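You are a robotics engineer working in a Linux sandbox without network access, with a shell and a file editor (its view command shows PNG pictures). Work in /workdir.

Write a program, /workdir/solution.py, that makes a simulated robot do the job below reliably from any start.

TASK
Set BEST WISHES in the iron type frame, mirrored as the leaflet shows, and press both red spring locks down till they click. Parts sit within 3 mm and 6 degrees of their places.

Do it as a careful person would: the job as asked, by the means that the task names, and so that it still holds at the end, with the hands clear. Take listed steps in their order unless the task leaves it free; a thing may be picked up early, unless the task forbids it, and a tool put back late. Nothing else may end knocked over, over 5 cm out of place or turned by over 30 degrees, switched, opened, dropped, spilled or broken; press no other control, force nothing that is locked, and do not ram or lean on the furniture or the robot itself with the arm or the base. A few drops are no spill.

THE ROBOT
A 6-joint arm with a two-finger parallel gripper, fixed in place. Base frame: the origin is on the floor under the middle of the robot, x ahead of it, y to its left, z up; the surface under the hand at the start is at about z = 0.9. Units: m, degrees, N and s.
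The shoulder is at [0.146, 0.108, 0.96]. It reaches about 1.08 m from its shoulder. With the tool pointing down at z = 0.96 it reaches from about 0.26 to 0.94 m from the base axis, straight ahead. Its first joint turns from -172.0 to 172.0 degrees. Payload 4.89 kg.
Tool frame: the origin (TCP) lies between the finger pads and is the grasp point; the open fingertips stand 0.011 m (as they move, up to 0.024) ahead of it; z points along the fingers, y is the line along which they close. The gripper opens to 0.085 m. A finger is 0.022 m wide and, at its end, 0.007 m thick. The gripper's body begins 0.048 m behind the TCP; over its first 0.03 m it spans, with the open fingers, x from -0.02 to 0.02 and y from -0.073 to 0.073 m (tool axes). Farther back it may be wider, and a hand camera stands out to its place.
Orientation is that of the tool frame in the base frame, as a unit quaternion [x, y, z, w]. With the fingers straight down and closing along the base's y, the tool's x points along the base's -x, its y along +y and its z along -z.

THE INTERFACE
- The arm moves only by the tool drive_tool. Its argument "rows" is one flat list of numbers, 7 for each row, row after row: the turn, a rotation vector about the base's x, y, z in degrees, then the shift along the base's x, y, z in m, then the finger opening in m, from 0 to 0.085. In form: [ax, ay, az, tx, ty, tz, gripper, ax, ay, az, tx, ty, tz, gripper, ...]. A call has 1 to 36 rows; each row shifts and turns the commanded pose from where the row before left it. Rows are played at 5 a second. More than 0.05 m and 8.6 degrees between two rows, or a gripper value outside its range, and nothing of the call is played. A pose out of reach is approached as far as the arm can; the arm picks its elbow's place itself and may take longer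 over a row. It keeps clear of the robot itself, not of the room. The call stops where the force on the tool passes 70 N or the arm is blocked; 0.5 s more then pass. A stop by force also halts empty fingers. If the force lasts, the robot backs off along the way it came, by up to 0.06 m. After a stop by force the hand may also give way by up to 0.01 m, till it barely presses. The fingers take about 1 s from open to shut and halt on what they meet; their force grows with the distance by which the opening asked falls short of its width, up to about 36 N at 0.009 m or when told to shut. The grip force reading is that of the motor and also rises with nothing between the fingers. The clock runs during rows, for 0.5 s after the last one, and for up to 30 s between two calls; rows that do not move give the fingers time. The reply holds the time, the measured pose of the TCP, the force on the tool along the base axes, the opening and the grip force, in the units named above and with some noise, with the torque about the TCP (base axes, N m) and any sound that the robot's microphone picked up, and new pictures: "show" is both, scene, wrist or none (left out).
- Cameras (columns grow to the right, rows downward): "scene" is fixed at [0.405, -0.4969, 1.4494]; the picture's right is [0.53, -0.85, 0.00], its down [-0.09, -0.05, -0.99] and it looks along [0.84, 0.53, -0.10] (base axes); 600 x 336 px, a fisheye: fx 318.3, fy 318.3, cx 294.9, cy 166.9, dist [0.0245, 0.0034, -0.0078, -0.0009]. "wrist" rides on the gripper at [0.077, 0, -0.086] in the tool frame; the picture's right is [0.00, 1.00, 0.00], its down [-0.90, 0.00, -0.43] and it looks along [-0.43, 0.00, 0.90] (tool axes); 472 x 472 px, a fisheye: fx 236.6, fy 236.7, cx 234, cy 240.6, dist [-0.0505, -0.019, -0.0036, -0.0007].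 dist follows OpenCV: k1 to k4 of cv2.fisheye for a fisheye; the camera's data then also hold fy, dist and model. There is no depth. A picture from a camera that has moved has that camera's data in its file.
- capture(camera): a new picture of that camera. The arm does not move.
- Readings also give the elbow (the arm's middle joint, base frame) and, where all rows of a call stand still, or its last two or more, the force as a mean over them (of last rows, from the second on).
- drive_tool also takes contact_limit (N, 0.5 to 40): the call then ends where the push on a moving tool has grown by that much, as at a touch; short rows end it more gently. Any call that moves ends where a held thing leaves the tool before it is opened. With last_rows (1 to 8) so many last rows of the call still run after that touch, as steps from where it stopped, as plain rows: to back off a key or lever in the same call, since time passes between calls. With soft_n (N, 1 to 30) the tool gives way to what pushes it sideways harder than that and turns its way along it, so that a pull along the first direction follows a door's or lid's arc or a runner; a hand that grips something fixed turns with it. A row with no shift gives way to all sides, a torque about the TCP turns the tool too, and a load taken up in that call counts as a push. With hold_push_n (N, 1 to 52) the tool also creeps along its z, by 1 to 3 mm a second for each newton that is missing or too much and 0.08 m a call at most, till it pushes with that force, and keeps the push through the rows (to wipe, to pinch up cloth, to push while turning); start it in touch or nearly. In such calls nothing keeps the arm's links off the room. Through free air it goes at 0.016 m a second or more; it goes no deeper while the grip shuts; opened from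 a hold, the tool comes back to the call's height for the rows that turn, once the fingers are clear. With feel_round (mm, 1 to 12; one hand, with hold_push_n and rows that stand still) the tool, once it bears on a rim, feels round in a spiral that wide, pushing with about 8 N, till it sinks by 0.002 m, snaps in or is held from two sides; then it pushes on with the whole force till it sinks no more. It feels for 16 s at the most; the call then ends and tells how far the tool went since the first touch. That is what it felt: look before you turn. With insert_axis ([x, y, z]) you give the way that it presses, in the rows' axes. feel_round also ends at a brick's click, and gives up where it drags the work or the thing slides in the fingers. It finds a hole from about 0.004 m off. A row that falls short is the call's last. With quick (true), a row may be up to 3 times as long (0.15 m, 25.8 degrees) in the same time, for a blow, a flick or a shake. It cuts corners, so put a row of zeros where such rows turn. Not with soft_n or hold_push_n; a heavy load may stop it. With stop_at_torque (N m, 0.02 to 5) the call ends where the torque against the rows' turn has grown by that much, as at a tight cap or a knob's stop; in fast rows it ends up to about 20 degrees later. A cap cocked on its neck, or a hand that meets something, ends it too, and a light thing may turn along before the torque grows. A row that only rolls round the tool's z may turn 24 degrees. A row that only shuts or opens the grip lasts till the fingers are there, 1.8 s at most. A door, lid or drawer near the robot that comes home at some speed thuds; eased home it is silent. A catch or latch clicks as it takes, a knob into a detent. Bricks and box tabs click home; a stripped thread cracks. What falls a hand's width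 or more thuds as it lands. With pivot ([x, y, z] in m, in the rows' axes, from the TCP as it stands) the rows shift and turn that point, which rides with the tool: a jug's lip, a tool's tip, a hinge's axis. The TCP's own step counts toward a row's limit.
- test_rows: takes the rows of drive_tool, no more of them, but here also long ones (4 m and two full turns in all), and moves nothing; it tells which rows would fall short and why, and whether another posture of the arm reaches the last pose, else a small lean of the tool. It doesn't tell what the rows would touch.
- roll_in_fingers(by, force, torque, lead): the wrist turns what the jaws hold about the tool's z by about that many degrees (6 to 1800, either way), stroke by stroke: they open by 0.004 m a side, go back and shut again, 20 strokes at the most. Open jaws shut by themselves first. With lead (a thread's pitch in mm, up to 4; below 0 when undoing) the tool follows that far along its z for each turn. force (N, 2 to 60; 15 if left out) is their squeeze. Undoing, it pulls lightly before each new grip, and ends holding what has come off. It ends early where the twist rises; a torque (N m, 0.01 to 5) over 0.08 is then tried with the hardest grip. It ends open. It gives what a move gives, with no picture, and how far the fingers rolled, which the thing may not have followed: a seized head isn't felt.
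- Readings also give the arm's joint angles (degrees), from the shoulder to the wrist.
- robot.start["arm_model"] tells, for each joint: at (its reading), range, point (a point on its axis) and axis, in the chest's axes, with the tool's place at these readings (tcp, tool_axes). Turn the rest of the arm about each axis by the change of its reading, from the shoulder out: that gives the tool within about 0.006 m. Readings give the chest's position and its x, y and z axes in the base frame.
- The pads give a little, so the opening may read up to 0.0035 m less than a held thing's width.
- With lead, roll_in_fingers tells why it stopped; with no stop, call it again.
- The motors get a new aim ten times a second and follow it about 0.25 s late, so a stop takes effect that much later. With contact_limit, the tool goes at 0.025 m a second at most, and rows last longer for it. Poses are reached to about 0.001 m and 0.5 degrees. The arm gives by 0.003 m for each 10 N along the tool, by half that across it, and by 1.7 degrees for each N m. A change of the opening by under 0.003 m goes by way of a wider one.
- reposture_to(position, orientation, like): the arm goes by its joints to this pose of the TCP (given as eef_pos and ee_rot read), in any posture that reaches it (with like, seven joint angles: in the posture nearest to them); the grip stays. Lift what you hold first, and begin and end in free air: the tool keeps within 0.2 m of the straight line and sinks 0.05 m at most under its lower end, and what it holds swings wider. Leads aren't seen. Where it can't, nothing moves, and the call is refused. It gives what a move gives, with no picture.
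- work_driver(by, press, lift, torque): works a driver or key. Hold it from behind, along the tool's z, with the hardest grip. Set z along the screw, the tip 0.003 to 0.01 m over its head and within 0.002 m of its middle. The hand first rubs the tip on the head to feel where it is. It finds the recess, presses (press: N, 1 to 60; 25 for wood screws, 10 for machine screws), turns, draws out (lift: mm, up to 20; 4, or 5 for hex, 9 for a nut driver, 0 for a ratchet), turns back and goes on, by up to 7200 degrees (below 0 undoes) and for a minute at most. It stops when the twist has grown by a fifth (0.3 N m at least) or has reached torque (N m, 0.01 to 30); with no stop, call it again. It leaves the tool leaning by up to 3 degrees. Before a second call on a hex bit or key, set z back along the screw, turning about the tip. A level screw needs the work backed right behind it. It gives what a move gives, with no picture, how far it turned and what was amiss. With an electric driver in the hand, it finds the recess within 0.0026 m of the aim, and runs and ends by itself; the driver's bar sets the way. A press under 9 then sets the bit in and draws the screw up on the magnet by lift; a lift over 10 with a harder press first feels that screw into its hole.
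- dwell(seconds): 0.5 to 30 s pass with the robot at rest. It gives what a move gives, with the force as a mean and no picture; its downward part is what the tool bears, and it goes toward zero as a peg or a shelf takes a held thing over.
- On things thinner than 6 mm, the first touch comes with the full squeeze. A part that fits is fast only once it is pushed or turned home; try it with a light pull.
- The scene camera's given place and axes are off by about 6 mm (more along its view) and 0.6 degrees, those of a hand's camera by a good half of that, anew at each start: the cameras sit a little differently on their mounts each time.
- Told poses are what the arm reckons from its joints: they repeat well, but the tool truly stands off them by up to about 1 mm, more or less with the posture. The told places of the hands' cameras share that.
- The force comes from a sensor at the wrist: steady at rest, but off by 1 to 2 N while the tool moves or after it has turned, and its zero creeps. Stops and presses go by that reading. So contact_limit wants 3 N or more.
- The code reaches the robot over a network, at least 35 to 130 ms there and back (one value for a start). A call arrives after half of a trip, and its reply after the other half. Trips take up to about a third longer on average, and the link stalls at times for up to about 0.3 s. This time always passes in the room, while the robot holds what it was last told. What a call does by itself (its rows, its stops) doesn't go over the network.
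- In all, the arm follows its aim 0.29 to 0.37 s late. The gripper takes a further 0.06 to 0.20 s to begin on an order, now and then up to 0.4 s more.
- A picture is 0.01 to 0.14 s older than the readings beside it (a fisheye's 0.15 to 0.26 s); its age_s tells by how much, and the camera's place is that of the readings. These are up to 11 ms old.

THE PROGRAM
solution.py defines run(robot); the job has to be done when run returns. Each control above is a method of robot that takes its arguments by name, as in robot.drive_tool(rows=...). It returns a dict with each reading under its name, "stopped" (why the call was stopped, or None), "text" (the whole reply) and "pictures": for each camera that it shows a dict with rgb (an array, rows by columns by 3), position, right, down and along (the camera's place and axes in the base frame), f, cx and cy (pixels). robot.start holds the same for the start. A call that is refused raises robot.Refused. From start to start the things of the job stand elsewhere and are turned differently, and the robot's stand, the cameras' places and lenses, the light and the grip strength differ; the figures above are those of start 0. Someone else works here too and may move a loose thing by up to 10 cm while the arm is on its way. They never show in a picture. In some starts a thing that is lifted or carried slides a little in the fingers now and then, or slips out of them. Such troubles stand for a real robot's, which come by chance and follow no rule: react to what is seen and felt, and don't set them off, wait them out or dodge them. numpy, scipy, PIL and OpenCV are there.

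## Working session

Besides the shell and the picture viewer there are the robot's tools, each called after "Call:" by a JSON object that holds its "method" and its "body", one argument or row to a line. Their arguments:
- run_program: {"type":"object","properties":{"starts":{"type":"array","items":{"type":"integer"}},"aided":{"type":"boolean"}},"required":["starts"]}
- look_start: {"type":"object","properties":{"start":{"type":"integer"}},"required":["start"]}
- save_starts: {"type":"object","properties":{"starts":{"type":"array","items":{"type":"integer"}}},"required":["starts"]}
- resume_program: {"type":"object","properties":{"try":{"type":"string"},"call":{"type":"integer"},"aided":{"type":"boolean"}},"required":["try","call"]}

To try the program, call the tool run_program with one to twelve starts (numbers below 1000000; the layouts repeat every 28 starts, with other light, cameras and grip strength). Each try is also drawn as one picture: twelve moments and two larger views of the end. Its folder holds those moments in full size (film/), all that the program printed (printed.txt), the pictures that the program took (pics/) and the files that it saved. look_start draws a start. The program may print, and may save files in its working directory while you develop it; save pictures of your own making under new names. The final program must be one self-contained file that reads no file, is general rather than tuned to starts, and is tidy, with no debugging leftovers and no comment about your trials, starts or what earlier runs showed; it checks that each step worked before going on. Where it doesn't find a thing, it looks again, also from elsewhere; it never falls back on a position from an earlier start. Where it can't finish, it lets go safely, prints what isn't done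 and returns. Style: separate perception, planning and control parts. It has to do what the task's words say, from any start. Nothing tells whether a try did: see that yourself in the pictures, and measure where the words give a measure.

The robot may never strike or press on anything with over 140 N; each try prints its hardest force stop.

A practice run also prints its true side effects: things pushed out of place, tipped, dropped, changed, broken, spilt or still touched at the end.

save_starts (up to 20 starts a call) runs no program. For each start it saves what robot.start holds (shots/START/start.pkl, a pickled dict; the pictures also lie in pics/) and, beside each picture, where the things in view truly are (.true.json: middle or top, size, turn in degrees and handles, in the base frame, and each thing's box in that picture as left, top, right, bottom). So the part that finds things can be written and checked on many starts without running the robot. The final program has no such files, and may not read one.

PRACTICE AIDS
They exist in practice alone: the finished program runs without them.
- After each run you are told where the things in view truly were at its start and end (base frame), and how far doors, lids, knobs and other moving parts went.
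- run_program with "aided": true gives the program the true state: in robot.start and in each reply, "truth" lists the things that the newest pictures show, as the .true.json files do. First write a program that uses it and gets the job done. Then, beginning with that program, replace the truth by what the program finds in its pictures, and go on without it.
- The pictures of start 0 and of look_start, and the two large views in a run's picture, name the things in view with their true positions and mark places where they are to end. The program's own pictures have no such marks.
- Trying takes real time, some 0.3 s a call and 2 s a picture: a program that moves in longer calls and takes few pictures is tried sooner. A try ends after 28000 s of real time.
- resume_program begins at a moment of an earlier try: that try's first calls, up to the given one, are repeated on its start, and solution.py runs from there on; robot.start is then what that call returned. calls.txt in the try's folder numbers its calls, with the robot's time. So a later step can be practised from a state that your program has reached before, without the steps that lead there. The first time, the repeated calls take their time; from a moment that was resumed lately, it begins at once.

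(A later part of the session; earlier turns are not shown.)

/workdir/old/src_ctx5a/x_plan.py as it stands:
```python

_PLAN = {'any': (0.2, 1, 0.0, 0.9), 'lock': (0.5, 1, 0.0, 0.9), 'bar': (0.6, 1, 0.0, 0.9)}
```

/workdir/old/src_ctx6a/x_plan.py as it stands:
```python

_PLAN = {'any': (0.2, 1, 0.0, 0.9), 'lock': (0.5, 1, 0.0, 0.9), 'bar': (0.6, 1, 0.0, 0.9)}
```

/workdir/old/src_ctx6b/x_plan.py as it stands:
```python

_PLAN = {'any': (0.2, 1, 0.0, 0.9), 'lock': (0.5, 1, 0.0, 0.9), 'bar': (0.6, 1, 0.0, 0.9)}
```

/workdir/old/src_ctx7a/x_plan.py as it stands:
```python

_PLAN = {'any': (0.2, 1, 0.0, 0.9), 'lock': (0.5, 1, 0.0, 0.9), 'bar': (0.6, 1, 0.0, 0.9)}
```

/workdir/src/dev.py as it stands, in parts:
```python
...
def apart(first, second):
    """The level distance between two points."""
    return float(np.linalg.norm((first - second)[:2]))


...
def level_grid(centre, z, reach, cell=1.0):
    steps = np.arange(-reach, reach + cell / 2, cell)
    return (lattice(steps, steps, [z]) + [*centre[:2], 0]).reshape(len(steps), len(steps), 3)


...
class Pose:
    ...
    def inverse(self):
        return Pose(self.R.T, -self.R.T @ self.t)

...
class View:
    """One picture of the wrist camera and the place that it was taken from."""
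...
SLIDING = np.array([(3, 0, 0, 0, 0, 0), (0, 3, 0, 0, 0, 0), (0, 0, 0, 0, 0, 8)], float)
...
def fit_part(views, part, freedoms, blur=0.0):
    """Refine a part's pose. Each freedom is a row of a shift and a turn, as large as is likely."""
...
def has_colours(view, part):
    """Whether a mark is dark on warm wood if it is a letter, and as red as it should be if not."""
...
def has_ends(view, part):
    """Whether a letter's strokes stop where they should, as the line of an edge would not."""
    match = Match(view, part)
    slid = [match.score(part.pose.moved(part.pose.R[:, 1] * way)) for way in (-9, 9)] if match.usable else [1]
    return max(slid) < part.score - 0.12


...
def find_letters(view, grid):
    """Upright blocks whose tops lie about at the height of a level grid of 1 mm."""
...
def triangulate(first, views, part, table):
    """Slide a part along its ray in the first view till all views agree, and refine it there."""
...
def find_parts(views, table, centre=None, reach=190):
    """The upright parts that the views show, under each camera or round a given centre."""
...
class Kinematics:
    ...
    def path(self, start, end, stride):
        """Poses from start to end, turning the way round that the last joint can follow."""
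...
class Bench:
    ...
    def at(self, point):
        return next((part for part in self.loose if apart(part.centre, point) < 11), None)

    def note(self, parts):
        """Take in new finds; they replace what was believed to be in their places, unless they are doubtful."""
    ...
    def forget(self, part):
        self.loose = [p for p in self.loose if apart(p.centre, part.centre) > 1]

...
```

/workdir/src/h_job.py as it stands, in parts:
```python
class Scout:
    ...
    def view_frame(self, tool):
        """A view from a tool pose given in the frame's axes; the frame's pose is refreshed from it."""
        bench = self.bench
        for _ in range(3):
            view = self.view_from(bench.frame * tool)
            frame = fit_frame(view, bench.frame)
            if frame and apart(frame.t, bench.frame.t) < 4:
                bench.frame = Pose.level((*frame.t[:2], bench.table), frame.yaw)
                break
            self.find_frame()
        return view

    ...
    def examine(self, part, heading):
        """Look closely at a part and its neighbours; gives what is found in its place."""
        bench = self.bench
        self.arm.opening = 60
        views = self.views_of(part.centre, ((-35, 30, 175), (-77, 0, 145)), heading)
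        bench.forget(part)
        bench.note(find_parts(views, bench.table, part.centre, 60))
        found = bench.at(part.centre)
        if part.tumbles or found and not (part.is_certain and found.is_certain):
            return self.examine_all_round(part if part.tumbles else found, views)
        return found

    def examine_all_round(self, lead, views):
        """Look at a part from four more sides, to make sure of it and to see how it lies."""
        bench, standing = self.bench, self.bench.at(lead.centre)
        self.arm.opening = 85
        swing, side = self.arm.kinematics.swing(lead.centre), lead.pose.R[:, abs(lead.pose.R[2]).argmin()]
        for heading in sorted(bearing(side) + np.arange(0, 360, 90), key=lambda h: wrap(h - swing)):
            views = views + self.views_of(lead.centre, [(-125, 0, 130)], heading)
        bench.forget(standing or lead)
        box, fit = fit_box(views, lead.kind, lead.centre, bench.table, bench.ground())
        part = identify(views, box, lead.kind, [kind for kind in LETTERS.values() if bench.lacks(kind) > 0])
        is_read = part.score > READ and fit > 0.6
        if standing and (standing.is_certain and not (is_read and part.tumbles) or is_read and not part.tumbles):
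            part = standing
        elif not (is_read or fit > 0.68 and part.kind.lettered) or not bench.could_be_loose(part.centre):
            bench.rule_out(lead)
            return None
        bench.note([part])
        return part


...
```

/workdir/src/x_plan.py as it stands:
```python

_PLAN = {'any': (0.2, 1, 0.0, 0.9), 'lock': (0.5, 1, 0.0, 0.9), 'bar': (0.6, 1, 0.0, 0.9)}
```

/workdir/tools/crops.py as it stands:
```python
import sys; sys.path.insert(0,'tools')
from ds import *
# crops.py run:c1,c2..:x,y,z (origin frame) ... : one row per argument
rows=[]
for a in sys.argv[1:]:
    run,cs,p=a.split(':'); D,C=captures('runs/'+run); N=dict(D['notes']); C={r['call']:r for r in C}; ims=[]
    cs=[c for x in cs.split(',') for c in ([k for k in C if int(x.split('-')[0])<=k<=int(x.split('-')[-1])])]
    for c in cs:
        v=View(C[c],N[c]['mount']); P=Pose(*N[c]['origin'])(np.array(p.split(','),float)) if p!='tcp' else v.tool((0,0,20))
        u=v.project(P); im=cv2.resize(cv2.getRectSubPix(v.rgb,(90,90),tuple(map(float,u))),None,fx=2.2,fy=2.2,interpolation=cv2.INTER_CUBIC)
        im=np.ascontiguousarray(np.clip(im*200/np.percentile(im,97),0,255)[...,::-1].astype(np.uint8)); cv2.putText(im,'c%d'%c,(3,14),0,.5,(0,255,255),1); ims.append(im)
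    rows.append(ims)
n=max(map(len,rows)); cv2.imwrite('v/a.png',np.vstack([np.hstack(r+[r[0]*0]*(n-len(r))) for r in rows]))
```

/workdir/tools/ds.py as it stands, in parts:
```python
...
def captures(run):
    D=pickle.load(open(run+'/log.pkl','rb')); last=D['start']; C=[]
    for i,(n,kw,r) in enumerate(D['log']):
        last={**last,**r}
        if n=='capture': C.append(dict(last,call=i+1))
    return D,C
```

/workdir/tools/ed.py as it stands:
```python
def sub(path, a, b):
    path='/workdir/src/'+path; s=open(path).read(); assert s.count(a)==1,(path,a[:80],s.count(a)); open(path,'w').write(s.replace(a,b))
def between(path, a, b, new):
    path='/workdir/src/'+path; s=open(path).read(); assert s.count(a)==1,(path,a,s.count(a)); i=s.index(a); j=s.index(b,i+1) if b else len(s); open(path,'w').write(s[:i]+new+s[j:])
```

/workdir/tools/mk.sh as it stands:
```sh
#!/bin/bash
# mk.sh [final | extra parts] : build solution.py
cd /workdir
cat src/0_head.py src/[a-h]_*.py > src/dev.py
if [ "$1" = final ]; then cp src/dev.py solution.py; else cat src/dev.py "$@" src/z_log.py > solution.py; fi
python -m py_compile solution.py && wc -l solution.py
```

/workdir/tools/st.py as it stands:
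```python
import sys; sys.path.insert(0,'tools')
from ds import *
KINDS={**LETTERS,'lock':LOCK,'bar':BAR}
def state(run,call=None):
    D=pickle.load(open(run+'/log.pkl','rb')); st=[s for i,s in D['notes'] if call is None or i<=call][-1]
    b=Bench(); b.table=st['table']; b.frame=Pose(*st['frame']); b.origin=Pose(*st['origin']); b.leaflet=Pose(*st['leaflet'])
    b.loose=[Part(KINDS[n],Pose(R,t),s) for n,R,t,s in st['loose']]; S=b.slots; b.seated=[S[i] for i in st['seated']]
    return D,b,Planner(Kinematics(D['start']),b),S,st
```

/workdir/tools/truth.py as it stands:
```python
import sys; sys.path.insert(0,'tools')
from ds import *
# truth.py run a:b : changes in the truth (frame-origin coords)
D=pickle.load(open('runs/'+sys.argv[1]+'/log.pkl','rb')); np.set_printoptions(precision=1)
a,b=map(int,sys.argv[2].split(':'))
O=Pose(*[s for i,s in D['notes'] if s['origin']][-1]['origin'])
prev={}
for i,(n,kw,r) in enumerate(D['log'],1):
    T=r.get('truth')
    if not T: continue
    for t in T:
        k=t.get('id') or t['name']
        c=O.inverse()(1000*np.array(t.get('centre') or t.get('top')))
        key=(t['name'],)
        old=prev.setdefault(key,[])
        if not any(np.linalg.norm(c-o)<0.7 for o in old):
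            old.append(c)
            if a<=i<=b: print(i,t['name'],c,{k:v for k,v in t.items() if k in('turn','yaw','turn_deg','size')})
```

View /workdir/v/a.png

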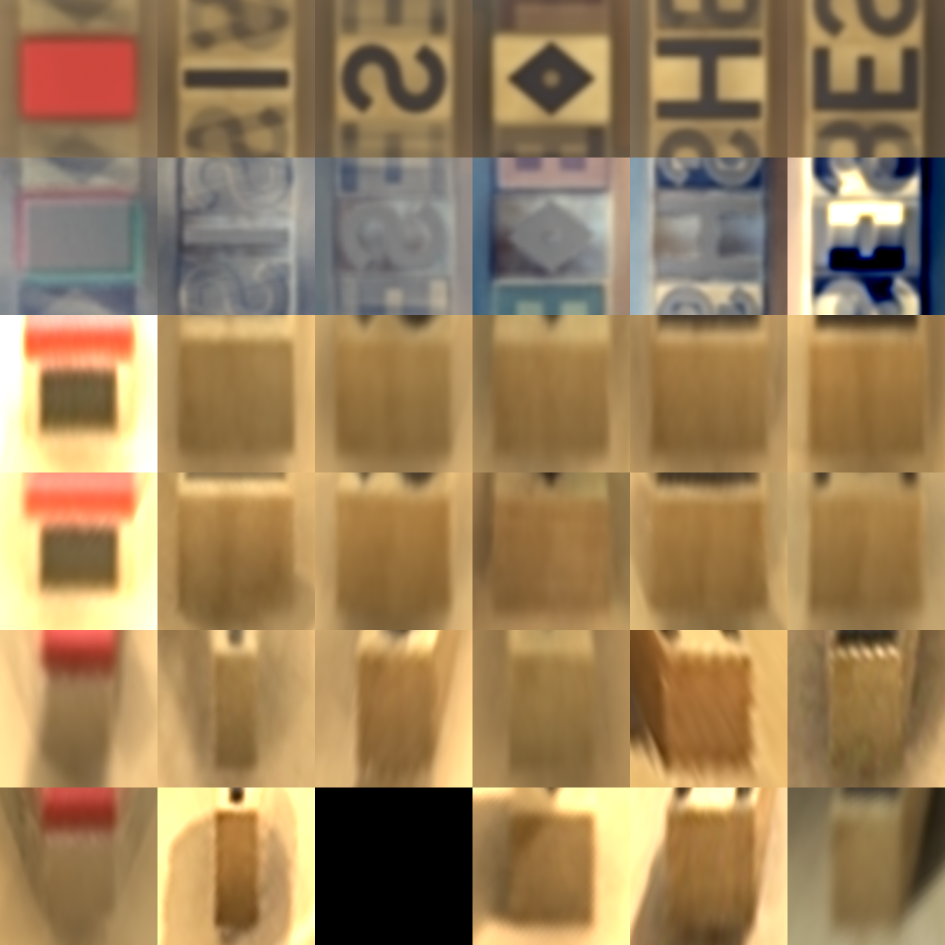

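```bash
cd /workdir; grep -n "c27[0-9]\|c28[0-9]\|c35[0-9]\|c36[0-9]\|c37[0-9]\|c38[0-9]" runs/032_start6/trace.txt | cut -c1-150; python tools/crops.py 032_start6:277-289:117,9,22 032_start36:283-295:-60,-185,22; python tools/truth.py 032_start36 1:320 | grep "letter i"; python tools/truth.py 032_start6 1:420 | grep "letter i" | head -3
```

```text
59:c272 t421 lower_into S[ -1.2 -16.9  24.5] 0.00 -> True h2.6 
60:c273 t423 pack S[ -1.2 -16.9  24.5] 0.00 -> None [-0.5 -0.1  2.7] 
61:c277 t428 sits S[ -1.2 -16.9  24.5] 0.00 . -> True 0.90 [-0.4 -0.2  0. ] -0.3 
62:c289 t452 examine_all_round L[119.5   6.4  11.5] 0.83 . -> L[119.5   6.4  11.5] 0.83 fit 0.61 cpu4
63:c289 t452 examine I[116.9   9.2  11.5] 0.91 175.0 -> L[119.5   6.4  11.5] 0.83  cpu5
64:c352 t535 search_all I . -> None  | ILOWll cpu70
65:c364 t589 examine_all_round L[119.7   6.5  11.5] 0.82 . -> None fit 0.61 
66:c364 t589 examine I[116.8   9.3  11.5] 0.91 174.8 -> None  cpu4
67:c378 t621 search_round I . -> None  | ILOWll cpu12
68:c382 t639 pick G(I[116.7   9.   11.5] 0.95 h-50 l0 w21) -> True w20.7 
69:c387 t647 lower_into I[  9.9 -16.9  24.5] 0.00 -> True h2.7 
70:c388 t648 pack I[  9.9 -16.9  24.5] 0.00 -> None [-1.   0.   2.8] 
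1 letter i block [ -60.0 -184.3   11.8] {'size': [0.008, 0.021, 0.023], 'yaw': 113.0}
312 letter i block [ -59.3 -185.0   11.8] {'size': [0.008, 0.021, 0.023], 'yaw': 113.0}
313 letter i block [ -59.3 -185.0   35.8] {'size': [0.008, 0.021, 0.023], 'yaw': 113.0}
314 letter i block [-33.7   0.2  54.8] {'size': [0.008, 0.021, 0.023], 'yaw': -135.0}
316 letter i block [ 13.7 -17.5  54.8] {'size': [0.008, 0.021, 0.023], 'yaw': -135.0}
317 letter i block [ 13.0 -16.8  40.8] {'size': [0.008, 0.021, 0.023], 'yaw': -135.0}
318 letter i block [ 13.0 -16.8  41.8] {'size': [0.008, 0.021, 0.023], 'yaw': -135.0}
319 letter i block [ 13.0 -16.8  27.8] {'size': [0.008, 0.021, 0.023], 'yaw': -135.0}
320 letter i block [  8.8 -16.8  26.8] {'size': [0.008, 0.021, 0.023], 'yaw': -135.0}
1 letter i block [117.1   9.6  12.9] {'size': [0.008, 0.021, 0.023], 'yaw': -5.0}
381 letter i block [117.8  10.3  12.9] {'size': [0.008, 0.021, 0.023], 'yaw': -5.0}
382 letter i block [116.4  10.3  37.9] {'size': [0.008, 0.021, 0.023], 'yaw': -5.0}
```

View /workdir/v/a.png

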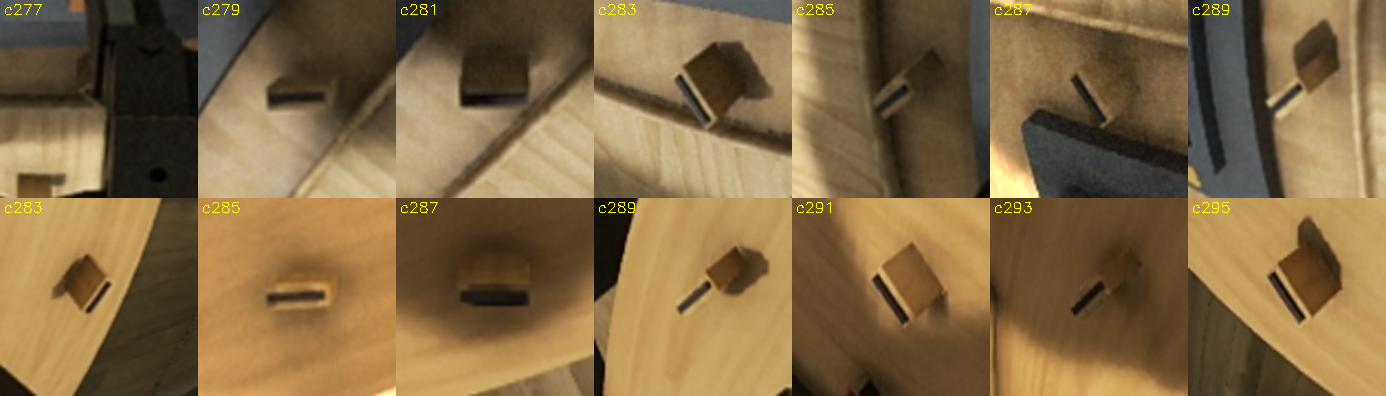

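```bash
cd /workdir; cat > /tmp/i.py <<'E'
import sys; sys.path.insert(0,'tools')
from st import *
for run,cs,c in (('runs/032_start6',(279,281,283,285,287,289),(116.9,9.2,11.5)),('runs/032_start36',(285,287,289,291,293,295),(-60.1,-184.6,11.5))):
    D,b,pl,S,st=state(run,cs[0]); _,C=captures(run); V=[View(r,st['mount'],b.screens) for r in C if r['call'] in cs]
    I=b.at(b.origin(c)); f=lambda p:'%s%s %.2f ev%.1f'%(p.kind.name,b.origin.inverse()(p.centre),p.score,p.evidence)
    for v in V:
        q=fit_part([v],I,SLIDING); print(' view',f(q),has_colours(v,q),has_ends(v,q),'|',[f(p) for p in find_letters(v,level_grid(I.centre,b.table+23,30))])
    print([f(p) for p in find_parts(V[:2],b.table,I.centre,30)],[f(p) for p in find_parts(V,b.table,I.centre,30)])
    print(f(triangulate(V[0],V[:2],fit_part(V[:1],I,SLIDING),b.table)), f(triangulate(V[0],V,fit_part(V[:1],I,SLIDING),b.table)))
E
python /tmp/i.py
```

```text
 view I[116.85   9.33  11.50] 0.93 ev12.8 True True | ['I[116.89   9.37  11.50] 0.93 ev12.8']
 view I[116.83   9.03  11.50] 0.84 ev7.4 True True | ['L[119.53   6.31  11.50] 0.86 ev10.4']
 view I[116.94   9.01  11.50] 0.88 ev9.2 True True | ['I[116.98   9.04  11.50] 0.88 ev9.1']
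 view I[116.73   9.03  11.50] 0.96 ev15.7 True True | ['I[116.68   8.89  11.50] 0.95 ev14.7']
 view I[117.08   9.08  11.50] 0.90 ev10.2 True True | ['L[114.47  11.91  11.50] 0.87 ev10.9']
 view I[116.45   8.84  11.50] 0.97 ev17.6 True True | ['I[116.42   8.92  11.50] 0.97 ev17.2']
['L[119.45   6.44  11.50] 0.84 ev9.5'] ['I[116.86   9.13  11.50] 0.88 ev9.5']
I[116.81   9.17  11.50] 0.86 ev8.3 I[116.86   9.13  11.50] 0.88 ev9.5
 view I[ -60.39 -184.69   11.50] 0.96 ev15.7 True True | ['I[ -60.39 -184.68   11.50] 0.96 ev15.7']
 view I[ -60.27 -184.81   11.50] 0.62 ev3.0 True True | ['L[ -62.00 -189.08   11.50] 0.80 ev7.9']
 view I[ -60.31 -184.51   11.50] 0.99 ev17.6 True True | ['I[ -60.33 -184.53   11.50] 0.99 ev17.6']
 view I[ -60.08 -184.28   11.50] 0.95 ev14.5 True True | ['L[ -58.87 -180.79   11.50] 0.88 ev11.3']
 view I[ -60.65 -184.71   11.50] 0.98 ev17.6 True True | ['I[ -60.66 -184.66   11.50] 0.98 ev17.6']
 view I[ -60.03 -184.92   11.50] 0.91 ev11.2 True True | ['I[ -60.06 -184.91   11.50] 0.91 ev11.2']
['L[ -60.79 -187.25   15.50] 0.79 ev7.5'] ['I[ -60.27 -184.70   11.50] 0.86 ev8.3']
I[ -60.32 -184.73   11.50] 0.78 ev5.7 I[ -60.26 -184.70   11.50] 0.86 ev8.3
```

```bash
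cd /workdir; python - <<'E'
import glob,re,collections,numpy as np
P=collections.defaultdict(list); Q=collections.defaultdict(list); X=collections.defaultdict(list)
for f in sorted(glob.glob('runs/02[5-9]*/trace.txt')+glob.glob('runs/03*/trace.txt')):
    L=open(f).read().split('\n'); pc={l.split()[0] for l in L if ' proof ' in l}
    for l in L:
        w=l.split()
        if len(w)>3 and w[2]=='sits' and 'True' in l:
            (P if w[0] in pc else Q)[w[3].split('[')[0]].append(float(l.split('True')[1].split()[0]))
        if len(w)>3 and w[2]=='examine' and '~' not in l and 'None' not in l and 'RAISED' not in l:
            X[w[3].split('[')[0]].append(float(l.split(']')[-1].split()[0]))
for n,D in(('proof',P),('single',Q),('examine',X)):
    print(n); 
    for k,v in D.items(): print('  ',k,len(v),np.sort(v)[:6],np.median(v))
E
```

```text
proof
   * 194 [0.86 0.88 0.89 0.89 0.89 0.89] 0.95
   T 97 [0.84 0.85 0.87 0.88 0.89 0.89] 0.93
   S 291 [0.89 0.91 0.91 0.91 0.92 0.92] 0.95
   E 194 [0.87 0.88 0.89 0.89 0.9  0.9 ] 0.94
   B 97 [0.87 0.88 0.88 0.9  0.9  0.9 ] 0.94
   H 97 [0.88 0.89 0.91 0.92 0.92 0.92] 0.96
   I 97 [0.81 0.82 0.87 0.87 0.88 0.88] 0.95
   W 97 [0.86 0.88 0.89 0.89 0.89 0.9 ] 0.94
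   lock 124 [0.88 0.88 0.89 0.89 0.89 0.89] 0.92
   bar 19 [0.96 0.96 0.96 0.96 0.96 0.97] 0.97
single
   bar 23 [0.77 0.83 0.88 0.88 0.88 0.88] 0.92
   * 86 [0.79 0.82 0.82 0.83 0.83 0.84] 0.91
   T 43 [0.83 0.84 0.84 0.86 0.87 0.87] 0.91
   S 124 [0.82 0.83 0.87 0.87 0.88 0.88] 0.93
   E 84 [0.8  0.83 0.84 0.85 0.86 0.87] 0.93
   B 43 [0.81 0.82 0.84 0.84 0.85 0.87] 0.92
   H 42 [0.86 0.88 0.88 0.88 0.88 0.89] 0.92
   I 39 [0.73 0.79 0.8  0.82 0.83 0.83] 0.91
   W 38 [0.82 0.84 0.85 0.85 0.86 0.86] 0.91
   lock 69 [0.88 0.89 0.89 0.89 0.89 0.9 ] 0.92
examine
   S 137 [0.87 0.91 0.91 0.91 0.91 0.92] 0.95
   * 105 [0.78 0.8  0.84 0.87 0.87 0.87] 0.93
   bar 56 [0.84 0.86 0.91 0.91 0.92 0.92] 0.95
   T 48 [0.89 0.91 0.93 0.93 0.93 0.94] 0.96
   E 104 [0.9  0.9  0.91 0.91 0.91 0.91] 0.95
   B 52 [0.81 0.87 0.88 0.9  0.9  0.9 ] 0.94
   H 55 [0.9  0.9  0.91 0.91 0.93 0.93] 0.96
   I 62 [0.83 0.87 0.87 0.88 0.89 0.89] 0.93
   W 45 [0.83 0.86 0.87 0.87 0.88 0.88] 0.91
   lock 93 [0.85 0.92 0.93 0.93 0.94 0.94] 0.96
```

```bash
cd /workdir; python - <<'E'
import sys; sys.path.insert(0,'tools')
from ed import *
sub('h_job.py','''        bench.forget(part)
        bench.note(find_parts(views, bench.table, part.centre, 60))
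        found = bench.at(part.centre)
        if part.tumbles or found and not (part.is_certain and found.is_certain):
            return self.examine_all_round(part if part.tumbles else found, views)
        return found
''','''        found = self.find_anew(part, views, 60)
        if part.tumbles or found and not (part.is_certain and found.is_certain and found.kind is part.kind):
            return self.examine_all_round(part if part.tumbles else found, views)
        return found

    def find_anew(self, part, views, reach):
        """Replace what was believed of a part by what some views show standing round its place."""
        bench = self.bench
        bench.forget(part)
        bench.note(find_parts(views, bench.table, part.centre, reach))
        return bench.at(part.centre)
''')
sub('h_job.py','''        bench, standing = self.bench, self.bench.at(lead.centre)
        self.arm.opening = 85
''','''        bench = self.bench
        self.arm.opening = 85
''')
sub('h_job.py','''        bench.forget(standing or lead)
        box, fit''','''        standing = self.find_anew(bench.at(lead.centre) or lead, views, 25)
        bench.forget(standing or lead)
        box, fit''')
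E
tools/mk.sh
cat > tools/reexam.py <<'E'
# replay logged all-round looks through the present code
import sys; sys.path.insert(0,'tools')
from st import *
import re
for run in sys.argv[1:]:
    L=open(run+'/trace.txt').read().split('\n'); idx=[i for i,l in enumerate(L) if ' examine_all_round ' in l]
    if not idx: continue
    D,C=captures(run)
    for i in idx:
        c=int(L[i].split()[0][1:]); cs=[r for r in C if r['call']<=c][-6:]
        _,b,pl,S,st=state(run,cs[0]['call']); V=[View(r,st['mount'],b.screens) for r in cs]
        m=re.match(r'\S+ \S+ examine_all_round (\S+?)~*\[(.*?)\]',L[i]); cen=b.origin(np.array(m.group(2).split(),float))
        f=lambda p:'%s%s %.2f'%(p.kind.name,b.origin.inverse()(p.centre).round(1),p.score)
        new=[p for p in find_parts(V,b.table,cen,25) if apart(p.centre,cen)<11]
        tr=[(t['name'][:8],t.get('tilt')) for t in cs[-1].get('truth',[]) if apart(1000*np.array(t['centre']),cen)<12]
        print(run[5:],c,re.sub(' +',' ',L[i].split('->')[1])[:45],'|',[f(p) for p in new],tr,flush=True)
E
(python tools/reexam.py runs/032_start* runs/031_start{46,41} > /tmp/r1.txt & python tools/reexam.py runs/031_start{3,5} runs/030_start1{1,2,4} > /tmp/r2.txt; wait); cat /tmp/r1.txt /tmp/r2.txt | cut -c1-170
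```

```text
2051 solution.py
032_start36 295  None fit 0.62 cpu3 | ['I[ -60.30 -184.70   11.50] 0.86'] [('letter i', 0)]
032_start37 193  *[-226.2 154.3 8.3] 0.80 fit 0.71  | ['*[-225.70  155.10   11.50] 0.82'] [('diamond ', 0)]
032_start6 289  L[119.5 6.4 11.5] 0.83 fit 0.61 cpu4 | ['I[116.90   9.10  11.50] 0.88'] [('letter i', 0)]
032_start6 364  None fit 0.61  | ['I[116.90   9.20  11.50] 0.87'] [('letter i', 0)]
031_start46 269  H~[-108.7 -67.4 8.1] 0.92 fit 0.99  | [] [('letter h', 90)]
031_start46 282  H~[-108.1 -67.2 8.3] 0.91 fit 0.98  | [] [('letter h', 90)]
031_start46 345  S~[ 32.1 -83.7 10.6] 0.82 fit 0.93  | [] [('letter s', 90)]
031_start46 358  S~[ 31.6 -84.1 10.8] 0.83 fit 0.94  | [] [('letter s', 90)]
031_start46 381  S~[ -0. -120.1 10.7] 0.84 fit 0.89  | [] [('letter s', 90)]
031_start41 101  bar~~~[ 11.2 -98.5 14.9] 1.00 fit 1.06 cpu6 | [] [('spacing ', 10)]
031_start41 113  bar~~~[ 11.5 -98.1 14.5] 1.00 fit 1.04 cpu6 | [] [('spacing ', 10)]
031_start41 134  bar[ 21.3 -103.6 7.5] 0.96 fit 1.05 cpu6 | ['bar[  21.50 -103.60    7.50] 0.91'] [('spacing ', 0)]
031_start41 245  S~[-216.5 -51.7 11.5] 0.95 fit 0.88  | [] [('letter s', 90)]
031_start41 370  E~~~[ 33.3 -19.8 25.2] 0.92 fit 0.96  | [] [('letter e', 52)]
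031_start41 383  E~~~[ 33. -19.7 26.8] 0.90 fit 0.97  | [] [('letter e', 52)]
031_start41 406  E~[ 19.2 -117.9 6.4] 0.95 fit 0.99 cpu3 | [] [('letter e', 90)]
031_start41 477  S~[-216.1 -51.5 11.4] 0.94 fit 0.89 cpu4 | [] [('letter s', 90)]
031_start41 559  W~[-51.3 88.1 11.3] 0.82 fit 0.98 cpu5 | [] [('letter w', 90)]
031_start41 572  W~[-51.1 88.4 11.2] 0.86 fit 0.98 cpu5 | [] [('letter w', 90)]
031_start41 594  W~[ 19.7 -119.8 11.1] 0.90 fit 0.94 cpu5 | [] [('letter w', 90)]
031_start3 114  *~[ 20.3 -16. 23.8] 0.88 fit 1.06  | [] [('diamond ', 90)]
031_start3 126  *~[ 20.2 -15.8 23.4] 0.89 fit 1.05  | [] [('diamond ', 90)]
031_start3 189  T~~[ 47.5 100.9 12.2] 0.00 fit 0.89  | [] [('letter t', 180)]
031_start3 202  T~~[ 47.3 101.2 12.1] 0.00 fit 0.92  | [] [('letter t', 180)]
031_start3 223  T~~[ 20.4 -119.2 12. ] 0.00 fit 0.85 cpu4 | [] [('letter t', 180)]
031_start3 244  T~[ 19.3 -120. 10.8] 0.92 fit 0.89 cpu3 | [] [('letter t', 90)]
031_start3 346  B~~[-201.6 170.6 12.2] 0.00 fit 0.83  | [] [('letter b', 180)]
031_start3 359  B~~[-201.8 170.7 12.2] 0.00 fit 0.84 cpu4 | [] [('letter b', 180)]
031_start3 380  B~~[ 40. -119.4 12. ] 0.00 fit 0.85 cpu3 | [] [('letter b', 180)]
031_start3 401  B~[ 40. -119.9 10.4] 0.88 fit 0.90 cpu3 | [] [('letter b', 90)]
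031_start3 422  B[ 19.7 -120. 11.5] 0.81 fit 0.90  | ['B[  19.70 -119.90   11.50] 0.88'] [('letter b', 0)]
031_start3 449  *~[ -60.3 -119.8 10.9] 0.88 fit 0.90 cpu3 | [] [('diamond ', 90)]
031_start3 624  W~[-28.9 126.3 11.5] 0.87 fit 0.89 cpu4 | [] [('letter w', 90)]
031_start3 636  W~[-28.7 126.5 10.8] 0.87 fit 0.93 cpu4 | [] [('letter w', 90)]
031_start5 98  bar~~~[-23.6 -3.5 27. ] 0.98 fit 1.08 cpu6 | [] [('spacing ', 8)]
031_start5 110  bar~~~[-23.7 -3.2 27.3] 0.98 fit 1.08 cpu7 | [] [('spacing ', 8)]
031_start5 131  bar[ 19.2 -103.5 7.5] 0.96 fit 1.03 cpu6 | [] [('spacing ', 0)]
031_start5 219  S~~~[16.2 19.8 26.1] 0.81 fit 0.99  | [] [('letter s', 48)]
031_start5 232  S~~~[16. 19.6 26.1] 0.86 fit 1.00  | [] [('letter s', 48)]
031_start5 418  S~[ 79.2 -119.9 7.1] 0.84 fit 0.89  | [] [('letter s', 90)]
031_start5 525  lock~[ 99.2 -58.5 9.6] 0.91 fit 0.82  | [] [('spring l', 90)]
031_start5 555  lock~[ 99.3 -58.2 10. ] 0.91 fit 0.81  | [] [('spring l', 90)]
031_start5 577  lock~[ 19.9 -119.4 10.4] 0.98 fit 0.86 cpu3 | [] [('spring l', 90)]
030_start11 72  None fit 0.63  | [] []
030_start11 84  None fit 0.61  | [] []
030_start12 161  bar~[ 81.4 -124.5 6.2] 0.98 fit 1.02 cpu6 | [] [('spacing ', 90)]
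030_start12 173  bar~[ 80.8 -124.1 6.3] 0.99 fit 1.04 cpu6 | [] [('spacing ', 90)]
030_start12 572  lock~[ 28.7 -58.4 22.8] 0.98 fit 0.89  | [] [('spring l', 90)]
030_start12 603  lock~[ 28.4 -58.3 23. ] 0.99 fit 0.93  | [] [('spring l', 90)]
030_start14 254  *~[ 7.6 114.2 7.3] 0.89 fit 0.89  | [] [('diamond ', 90)]
030_start14 267  *~[ 7.4 114.4 7.6] 0.89 fit 0.90 cpu3 | [] [('diamond ', 90)]
030_start14 288  *~[ -80.1 -119.9 7.7] 0.85 fit 0.91  | [] [('diamond ', 90)]
030_start14 401  H~[ -61.3 -120.3 10.5] 0.96 fit 0.87  | [] [('letter h', 90)]
030_start14 413  H~[ -61.5 -120.6 10.5] 0.96 fit 0.86  | [] [('letter h', 90)]
030_start14 434  H~[ 79.6 -120.3 10.6] 0.93 fit 0.88  | [] [('letter h', 90)]
030_start14 451  None fit 0.43 cpu3 | [] []
030_start14 476  H~[ 4.9 -119.4 10.7] 0.92 fit 0.87 cpu3 | [] [('letter h', 90)]
030_start14 489  H~[ 4.9 -119.1 10.3] 0.94 fit 0.84  | [] [('letter h', 90)]
```

```bash
cd /workdir; tools/mk.sh src/x_plan.py
```

```text
2053 solution.py
```

Call:
{"method": "run_program", "body": {
  "starts": [66,44,45,47,29,34],
  "aided": true
}}

```text
start 66: the program ran to its end; ended at 1059 s after 578 calls; force stops 0; side effects: none; picture: runs/033_start66/film.png
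truly, at the start (base frame, m): spacing bar middle [0.661, 0.051, 0.907], turned -141.0 degrees; diamond block middle [0.788, 0.201, 0.916], turned 154.0 degrees; letter t block middle [0.487, 0.005, 0.912], turned -111.0 degrees; letter s block middle [0.842, -0.043, 0.912], turned 121.0 degrees; letter e block middle [0.605, -0.292, 0.916], turned -10.0 degrees; letter b block middle [0.706, 0.128, 0.912], turned -55.0 degrees; diamond block middle [0.793, -0.108, 0.912], turned 64.0 degrees; letter s block middle [0.928, 0.173, 0.912], turned 46.0 degrees; letter e block middle [0.519, -0.111, 0.916], turned 134.0 degrees; letter h block middle [0.891, 0.05, 0.916], turned 22.0 degrees; letter s block middle [0.856, -0.086, 0.912], turned 173.0 degrees; letter i block middle [0.375, -0.206, 0.912], turned -5.0 degrees; letter w block middle [0.556, 0.069, 0.912], turned 113.0 degrees; spring lock middle [0.753, -0.134, 0.91], turned -82.0 degrees; spring lock middle [0.555, -0.002, 0.91], turned -21.0 degrees; iron type frame middle [0.718, -0.039, 0.911], turned -135.0 degrees
truly, at the end (base frame, m): spacing bar middle [0.718, -0.039, 0.92], turned 45.0 degrees; diamond block middle [0.761, -0.02, 0.925], turned -135.0 degrees; letter t block middle [0.75, -0.031, 0.925], turned -135.0 degrees; letter s block middle [0.737, 0.004, 0.925], turned -135.0 degrees; letter e block middle [0.73, -0.05, 0.925], turned -135.0 degrees; letter b block middle [0.721, -0.06, 0.925], turned -135.0 degrees; diamond block middle [0.71, -0.071, 0.925], turned 45.0 degrees; letter s block middle [0.707, -0.026, 0.925], turned -135.0 degrees; letter e block middle [0.727, -0.005, 0.925], turned -135.0 degrees; letter h block middle [0.717, -0.015, 0.925], turned -135.0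 degrees; letter s block middle [0.74, -0.041, 0.925], turned 45.0 degrees; letter i block middle [0.699, -0.034, 0.925], turned -135.0 degrees; letter w block middle [0.688, -0.044, 0.925], turned -135.0 degrees; spring lock middle [0.699, -0.082, 0.924], turned -135.0 degrees; spring lock middle [0.675, -0.058, 0.924], turned 45.0 degrees; iron type frame middle [0.718, -0.039, 0.911], turned -135.0 degrees
The type is set and both locks have clicked.

start 44: the program ran to its end; ended at 1097 s after 627 calls; force stops 0; side effects: none; picture: runs/033_start44/film.png
truly, at the start (base frame, m): spacing bar middle [0.56, -0.184, 0.907], turned 143.0 degrees; diamond block middle [0.633, -0.077, 0.912], turned 6.0 degrees; letter t block middle [0.615, -0.435, 0.916], turned -77.0 degrees; letter s block middle [0.573, -0.114, 0.912], turned 138.0 degrees; letter e block middle [0.566, -0.252, 0.912], turned 98.0 degrees; letter b block middle [0.767, -0.353, 0.912], turned -10.0 degrees; diamond block middle [0.791, -0.314, 0.912], turned 120.0 degrees; letter s block middle [0.782, -0.167, 0.916], turned 35.0 degrees; letter e block middle [0.49, -0.562, 0.912], turned -161.0 degrees; letter h block middle [0.61, -0.156, 0.912], turned -51.0 degrees; letter s block middle [0.649, -0.129, 0.912], turned 148.0 degrees; letter i block middle [0.729, -0.379, 0.912], turned 29.0 degrees; letter w block middle [0.702, -0.047, 0.912], turned 4.0 degrees; spring lock middle [0.499, -0.225, 0.91], turned 59.0 degrees; spring lock middle [0.386, -0.292, 0.91], turned 177.0 degrees; letter o block middle [0.492, -0.409, 0.916], turned -141.0 degrees
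truly, at the end (base frame, m): spacing bar middle [0.683, -0.286, 0.92], turned -135.0 degrees; diamond block middle [0.675, -0.318, 0.925], turned -135.0 degrees; letter t block middle [0.715, -0.278, 0.925], turned -135.0 degrees; letter s block middle [0.702, -0.243, 0.925], turned -135.0 degrees; letter e block middle [0.695, -0.298, 0.925], turned -135.0 degrees; letter b block middle [0.685, -0.308, 0.925], turned -135.0 degrees; diamond block middle [0.726, -0.268, 0.925], turned -135.0 degrees; letter s block middle [0.671, -0.273, 0.925], turned -135.0 degrees; letter e block middle [0.692, -0.252, 0.925], turned -135.0 degrees; letter h block middle [0.682, -0.262, 0.925], turned 45.0 degrees; letter s block middle [0.705, -0.288, 0.925], turned -135.0 degrees; letter i block middle [0.664, -0.281, 0.925], turned -135.0 degrees; letter w block middle [0.653, -0.292, 0.925], turned -135.0 degrees; spring lock middle [0.639, -0.305, 0.924], turned 45.0 degrees; spring lock middle [0.663, -0.329, 0.924], turned -135.0 degrees; iron type frame middle [0.683, -0.286, 0.911], turned -135.0 degrees
The type is set and both locks have clicked.

start 45: the program ran to its end; ended at 1006 s after 583 calls; force stops 0; side effects: none; picture: runs/033_start45/film.png
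truly, at the start (base frame, m): spacing bar middle [0.836, -0.176, 0.907], turned -132.0 degrees; diamond block middle [0.526, -0.023, 0.912], turned -174.0 degrees; letter t block middle [0.595, -0.099, 0.912], turned -145.0 degrees; letter s block middle [0.786, -0.08, 0.912], turned 99.0 degrees; letter e block middle [0.702, -0.28, 0.912], turned -27.0 degrees; letter b block middle [0.656, 0.071, 0.912], turned 22.0 degrees; diamond block middle [0.622, 0.017, 0.912], turned -80.0 degrees; letter s block middle [0.651, -0.03, 0.912], turned 96.0 degrees; letter e block middle [0.458, -0.101, 0.912], turned 148.0 degrees; letter h block middle [0.873, 0.073, 0.912], turned -154.0 degrees; letter s block middle [0.502, -0.389, 0.912], turned -75.0 degrees; letter i block middle [0.509, -0.114, 0.912], turned -164.0 degrees; letter w block middle [0.939, 0.002, 0.912], turned 107.0 degrees; spring lock middle [0.747, -0.249, 0.91], turned -23.0 degrees; spring lock middle [0.578, -0.056, 0.91], turned 34.0 degrees; letter o block middle [0.492, -0.267, 0.916], turned -141.0 degrees
truly, at the end (base frame, m): spacing bar middle [0.683, -0.145, 0.92], turned 45.0 degrees; diamond block middle [0.726, -0.126, 0.925], turned 45.0 degrees; letter t block middle [0.715, -0.136, 0.925], turned -135.0 degrees; letter s block middle [0.702, -0.101, 0.925], turned -135.0 degrees; letter e block middle [0.692, -0.111, 0.925], turned -135.0 degrees; letter b block middle [0.686, -0.166, 0.925], turned -135.0 degrees; diamond block middle [0.675, -0.177, 0.925], turned 45.0 degrees; letter s block middle [0.705, -0.147, 0.925], turned -135.0 degrees; letter e block middle [0.695, -0.156, 0.925], turned -135.0 degrees; letter h block middle [0.682, -0.121, 0.925], turned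 45.0 degrees; letter s block middle [0.671, -0.132, 0.925], turned 45.0 degrees; letter i block middle [0.664, -0.14, 0.925], turned 45.0 degrees; letter w block middle [0.653, -0.15, 0.925], turned -135.0 degrees; spring lock middle [0.663, -0.188, 0.924], turned 45.0 degrees; spring lock middle [0.639, -0.164, 0.924], turned 45.0 degrees; iron type frame middle [0.682, -0.145, 0.911], turned -135.0 degrees
The type is set and both locks have clicked.

start 47: the program ran to its end; ended at 1232 s after 695 calls; force stops 0; side effects: none; picture: runs/033_start47/film.png
truly, at the start (base frame, m): spacing bar middle [0.569, -0.128, 0.907], turned 46.0 degrees; diamond block middle [0.761, -0.268, 0.912], turned -49.0 degrees; letter t block middle [0.552, -0.576, 0.912], turned -68.0 degrees; letter s block middle [0.667, -0.058, 0.916], turned 21.0 degrees; letter e block middle [0.625, -0.143, 0.912], turned -125.0 degrees; letter b block middle [0.59, -0.027, 0.912], turned -118.0 degrees; diamond block middle [0.519, -0.247, 0.912], turned -39.0 degrees; letter s block middle [0.411, -0.227, 0.912], turned 7.0 degrees; letter e block middle [0.556, -0.464, 0.916], turned 71.0 degrees; letter h block middle [0.774, 0.036, 0.912], turned 1.0 degrees; letter s block middle [0.571, -0.193, 0.912], turned -99.0 degrees; letter i block middle [0.676, -0.358, 0.912], turned 163.0 degrees; letter w block middle [0.772, -0.138, 0.916], turned -36.0 degrees; spring lock middle [0.485, -0.208, 0.91], turned 15.0 degrees; spring lock middle [0.736, -0.333, 0.91], turned -22.0 degrees; letter o block middle [0.457, -0.373, 0.916], turned -141.0 degrees
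truly, at the end (base frame, m): spacing bar middle [0.648, -0.251, 0.92], turned -135.0 degrees; diamond block middle [0.69, -0.232, 0.925], turned 45.0 degrees; letter t block middle [0.68, -0.243, 0.925], turned -135.0 degrees; letter s block middle [0.666, -0.207, 0.925], turned -135.0 degrees; letter e block middle [0.657, -0.217, 0.925], turned -135.0 degrees; letter b block middle [0.65, -0.272, 0.925], turned -135.0 degrees; diamond block middle [0.639, -0.283, 0.925], turned 45.0 degrees; letter s block middle [0.636, -0.238, 0.925], turned 45.0 degrees; letter e block middle [0.66, -0.262, 0.925], turned -135.0 degrees; letter h block middle [0.647, -0.227, 0.925], turned -135.0 degrees; letter s block middle [0.67, -0.253, 0.925], turned 45.0 degrees; letter i block middle [0.629, -0.246, 0.925], turned -135.0 degrees; letter w block middle [0.617, -0.256, 0.925], turned -135.0 degrees; spring lock middle [0.604, -0.27, 0.924], turned 45.0 degrees; spring lock middle [0.628, -0.294, 0.924], turned 45.0 degrees; iron type frame middle [0.647, -0.251, 0.911], turned -135.0 degrees
The type is set and both locks have clicked.

start 29: the program ran to its end; ended at 1315 s after 719 calls; force stops 0; side effects: none; picture: runs/033_start29/film.png
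truly, at the start (base frame, m): spacing bar middle [0.853, -0.061, 0.907], turned -49.0 degrees; diamond block middle [0.734, -0.197, 0.912], turned -46.0 degrees; letter t block middle [0.267, -0.252, 0.907], turned -14.0 degrees; letter s block middle [0.676, -0.226, 0.912], turned -10.0 degrees; letter e block middle [0.417, -0.443, 0.912], turned 155.0 degrees; letter b block middle [0.521, -0.044, 0.912], turned 59.0 degrees; diamond block middle [0.444, -0.048, 0.912], turned 102.0 degrees; letter s block middle [0.608, 0.03, 0.916], turned -79.0 degrees; letter e block middle [0.345, -0.392, 0.912], turned -64.0 degrees; letter h block middle [0.467, -0.154, 0.912], turned 117.0 degrees; letter s block middle [0.477, -0.297, 0.916], turned 169.0 degrees; letter i block middle [0.465, -0.48, 0.912], turned 166.0 degrees; letter w block middle [0.699, -0.072, 0.916], turned 131.0 degrees; spring lock middle [0.387, -0.088, 0.91], turned -32.0 degrees; spring lock middle [0.436, -0.106, 0.91], turned -124.0 degrees; letter o block middle [0.386, -0.302, 0.916], turned -141.0 degrees
truly, at the end (base frame, m): spacing bar middle [0.577, -0.18, 0.92], turned 45.0 degrees; diamond block middle [0.569, -0.212, 0.925], turned 45.0 degrees; letter t block middle [0.609, -0.172, 0.925], turned -135.0 degrees; letter s block middle [0.565, -0.167, 0.925], turned 45.0 degrees; letter e block middle [0.587, -0.147, 0.925], turned -135.0 degrees; letter b block middle [0.579, -0.202, 0.925], turned -135.0 degrees; diamond block middle [0.619, -0.161, 0.925], turned -135.0 degrees; letter s block middle [0.599, -0.182, 0.925], turned 45.0 degrees; letter e block middle [0.589, -0.192, 0.925], turned -135.0 degrees; letter h block middle [0.576, -0.157, 0.925], turned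 -135.0 degrees; letter s block middle [0.596, -0.137, 0.925], turned -135.0 degrees; letter i block middle [0.558, -0.175, 0.925], turned -135.0 degrees; letter w block middle [0.547, -0.186, 0.925], turned -135.0 degrees; spring lock middle [0.533, -0.199, 0.924], turned 45.0 degrees; spring lock middle [0.557, -0.223, 0.924], turned -135.0 degrees; iron type frame middle [0.576, -0.18, 0.911], turned -135.0 degrees
The type is set and both locks have clicked.

start 34: the program ran to its end; ended at 1274 s after 691 calls; force stops 0; side effects: none; picture: runs/033_start34/film.png
truly, at the start (base frame, m): spacing bar middle [0.54, -0.237, 0.907], turned -27.0 degrees; diamond block middle [0.828, -0.314, 0.912], turned -14.0 degrees; letter t block middle [0.53, -0.451, 0.916], turned -58.0 degrees; letter s block middle [0.835, -0.173, 0.916], turned 26.0 degrees; letter e block middle [0.451, -0.269, 0.912], turned 1.0 degrees; letter b block middle [0.759, -0.384, 0.912], turned -91.0 degrees; diamond block middle [0.709, -0.417, 0.912], turned 123.0 degrees; letter e block middle [0.397, -0.283, 0.912], turned -48.0 degrees; letter h block middle [0.652, -0.114, 0.912], turned 42.0 degrees; letter s block middle [0.409, -0.481, 0.912], turned -151.0 degrees; letter i block middle [0.606, -0.375, 0.912], turned -5.0 degrees; letter w block middle [0.641, -0.165, 0.912], turned 151.0 degrees; spring lock middle [0.594, -0.216, 0.91], turned -4.0 degrees; letter o block middle [0.506, -0.428, 0.916], turned -141.0 degrees; green swatch card middle [0.182, -0.564, 0.915], turned -135.0 degrees; type tray middle [0.544, -0.43, 0.905], turned -135.0 degrees
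truly, at the end (base frame, m): spacing bar middle [0.683, -0.286, 0.92], turned 45.0 degrees; diamond block middle [0.675, -0.318, 0.925], turned 45.0 degrees; letter t block middle [0.715, -0.278, 0.925], turned -135.0 degrees; letter s block middle [0.705, -0.288, 0.925], turned 45.0 degrees; letter e block middle [0.695, -0.297, 0.925], turned -135.0 degrees; letter b block middle [0.685, -0.307, 0.925], turned -135.0 degrees; diamond block middle [0.726, -0.267, 0.925], turned -135.0 degrees; letter s block middle [0.671, -0.273, 0.925], turned -135.0 degrees; letter e block middle [0.692, -0.252, 0.925], turned -135.0 degrees; letter h block middle [0.682, -0.263, 0.925], turned -135.0 degrees; letter s block middle [0.702, -0.243, 0.925], turned 45.0 degrees; letter i block middle [0.663, -0.281, 0.925], turned -135.0 degrees; letter w block middle [0.653, -0.292, 0.925], turned -135.0 degrees; spring lock middle [0.663, -0.329, 0.924], turned 45.0 degrees; spring lock middle [0.639, -0.305, 0.924], turned 45.0 degrees; iron type frame middle [0.683, -0.286, 0.911], turned -135.0 degrees
truly, parts that move: left stock cupboard door turns from 0 (shut) to 108 (open) degrees: 0 at the start, 0 to 0 on the way, 0 at the end
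The type is set and both locks have clicked.
```

```bash
cd /workdir; grep -c INJECTED runs/033*/trace.txt | tr '\n' ' '; grep -H "False\|Bump\|search_all\|None stopped\|find_frame" runs/033*/trace.txt | grep -v ":c[0-9] \|:c1[0-9] " | cut -c6-150 | head -30; tools/mk.sh final; cp -r src old/src_ctx7b; python -m pyflakes solution.py 2>&1 | head; awk 'length>116' solution.py | wc -l; grep -n -i "open(\|pickle\|truth\|start [0-9]\|trial\|debug\|print(" solution.py; sed -n '/^def calibrate/,/^# Perception: standing/p' solution.py | head -70
```

```text
runs/033_start29/trace.txt:7 runs/033_start34/trace.txt:6 runs/033_start44/trace.txt:5 runs/033_start45/trace.txt:7 runs/033_start47/trace.txt:7 runs/033_start66/trace.txt:3 033_start34/trace.txt:c449 t816 pick G(I~~~[41.4 19.3 34.6] 0.74 h54 l-15 w30) -> False w42.0 
033_start44/trace.txt:c89 t155 pick G(bar[  26.3 -154.1   11.5] 0.83 h100 l0 w12) -> False w22.8 
033_start66/trace.txt:c451 t831 sits I[  9.9 -16.9  24.5] 0.00 . -> False 0.57 [-0.1 -0.2  0. ] -0.7 
1967 solution.py
python3.13: No module named pyflakes
0
1951:                print("While letting go:", repr(trouble))
1957:        print("Not done: " + ", ".join(undone) if undone else "The type is set and both locks have clicked.")
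1965:        print("Stopped:", repr(trouble))
def calibrate(views, frame):
    """Fit the camera's mount and the empty frame's place to views from several sides."""
    mount = views[0].mount
    for reach in (10, 4, 2):
        edges = [frame_edges(view, frame, reach, empty=reach < 10) for view in views]

        def errors(p):
            placed = frame.moved(np.r_[p[6:8], 0], UP * p[8])
            for view in views:
                view.remount(mount + p[:6])
            return np.concatenate([edge_errors(v, placed, e) for v, e in zip(views, edges)] + [0.02 * p])

        fit = least_squares(errors, np.zeros(9), loss="cauchy", f_scale=max(0.4, reach / 6))
        residual = float(np.median(abs(errors(fit.x))))
        mount, frame = mount + fit.x[:6], frame.moved(np.r_[fit.x[6:8], 0], UP * fit.x[8])
    return mount, frame, residual


def find_leaflet(views, frame):
    """The pose of the middle of the leaflet's lower edge, where warm wood gives way to paper."""
    best = (-np.inf, None)
    xs, ys = np.arange(-360, 361, 4), np.arange(60, 280, 2)
    for yaw in range(-6, 7, 2):
        pose = frame * Pose.level((0, 0, 0), yaw)
        points = pose(lattice(xs, ys, [0])).reshape(len(xs), len(ys), 3)
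        total, weight = 0, 1e-3
        for view in views:
            warmth = np.clip(view.sample("warmth", points), 0.1, 0.35)
            trust = view.shows(points) * unit(view.camera.t - points)[..., 2] ** 4
            trust = np.minimum(trust[:, :-4], trust[:, 4:])
            total, weight = total + trust * (warmth[:, :-4] - warmth[:, 4:]), weight + trust
        drop = ndimage.uniform_filter1d(total / weight, int(LEAFLET[0] / 4), axis=0, mode="constant")
        drop = ndimage.gaussian_filter1d(drop, 1, axis=1)
        i, j = np.unravel_index(drop.argmax(), drop.shape)
        if drop[i, j] > best[0]:
            best = (drop[i, j], Pose(pose.R, points[i, j + 2]))
    return best[1]


# ----------------------------------------------------------------------------
# Perception: standing parts
```

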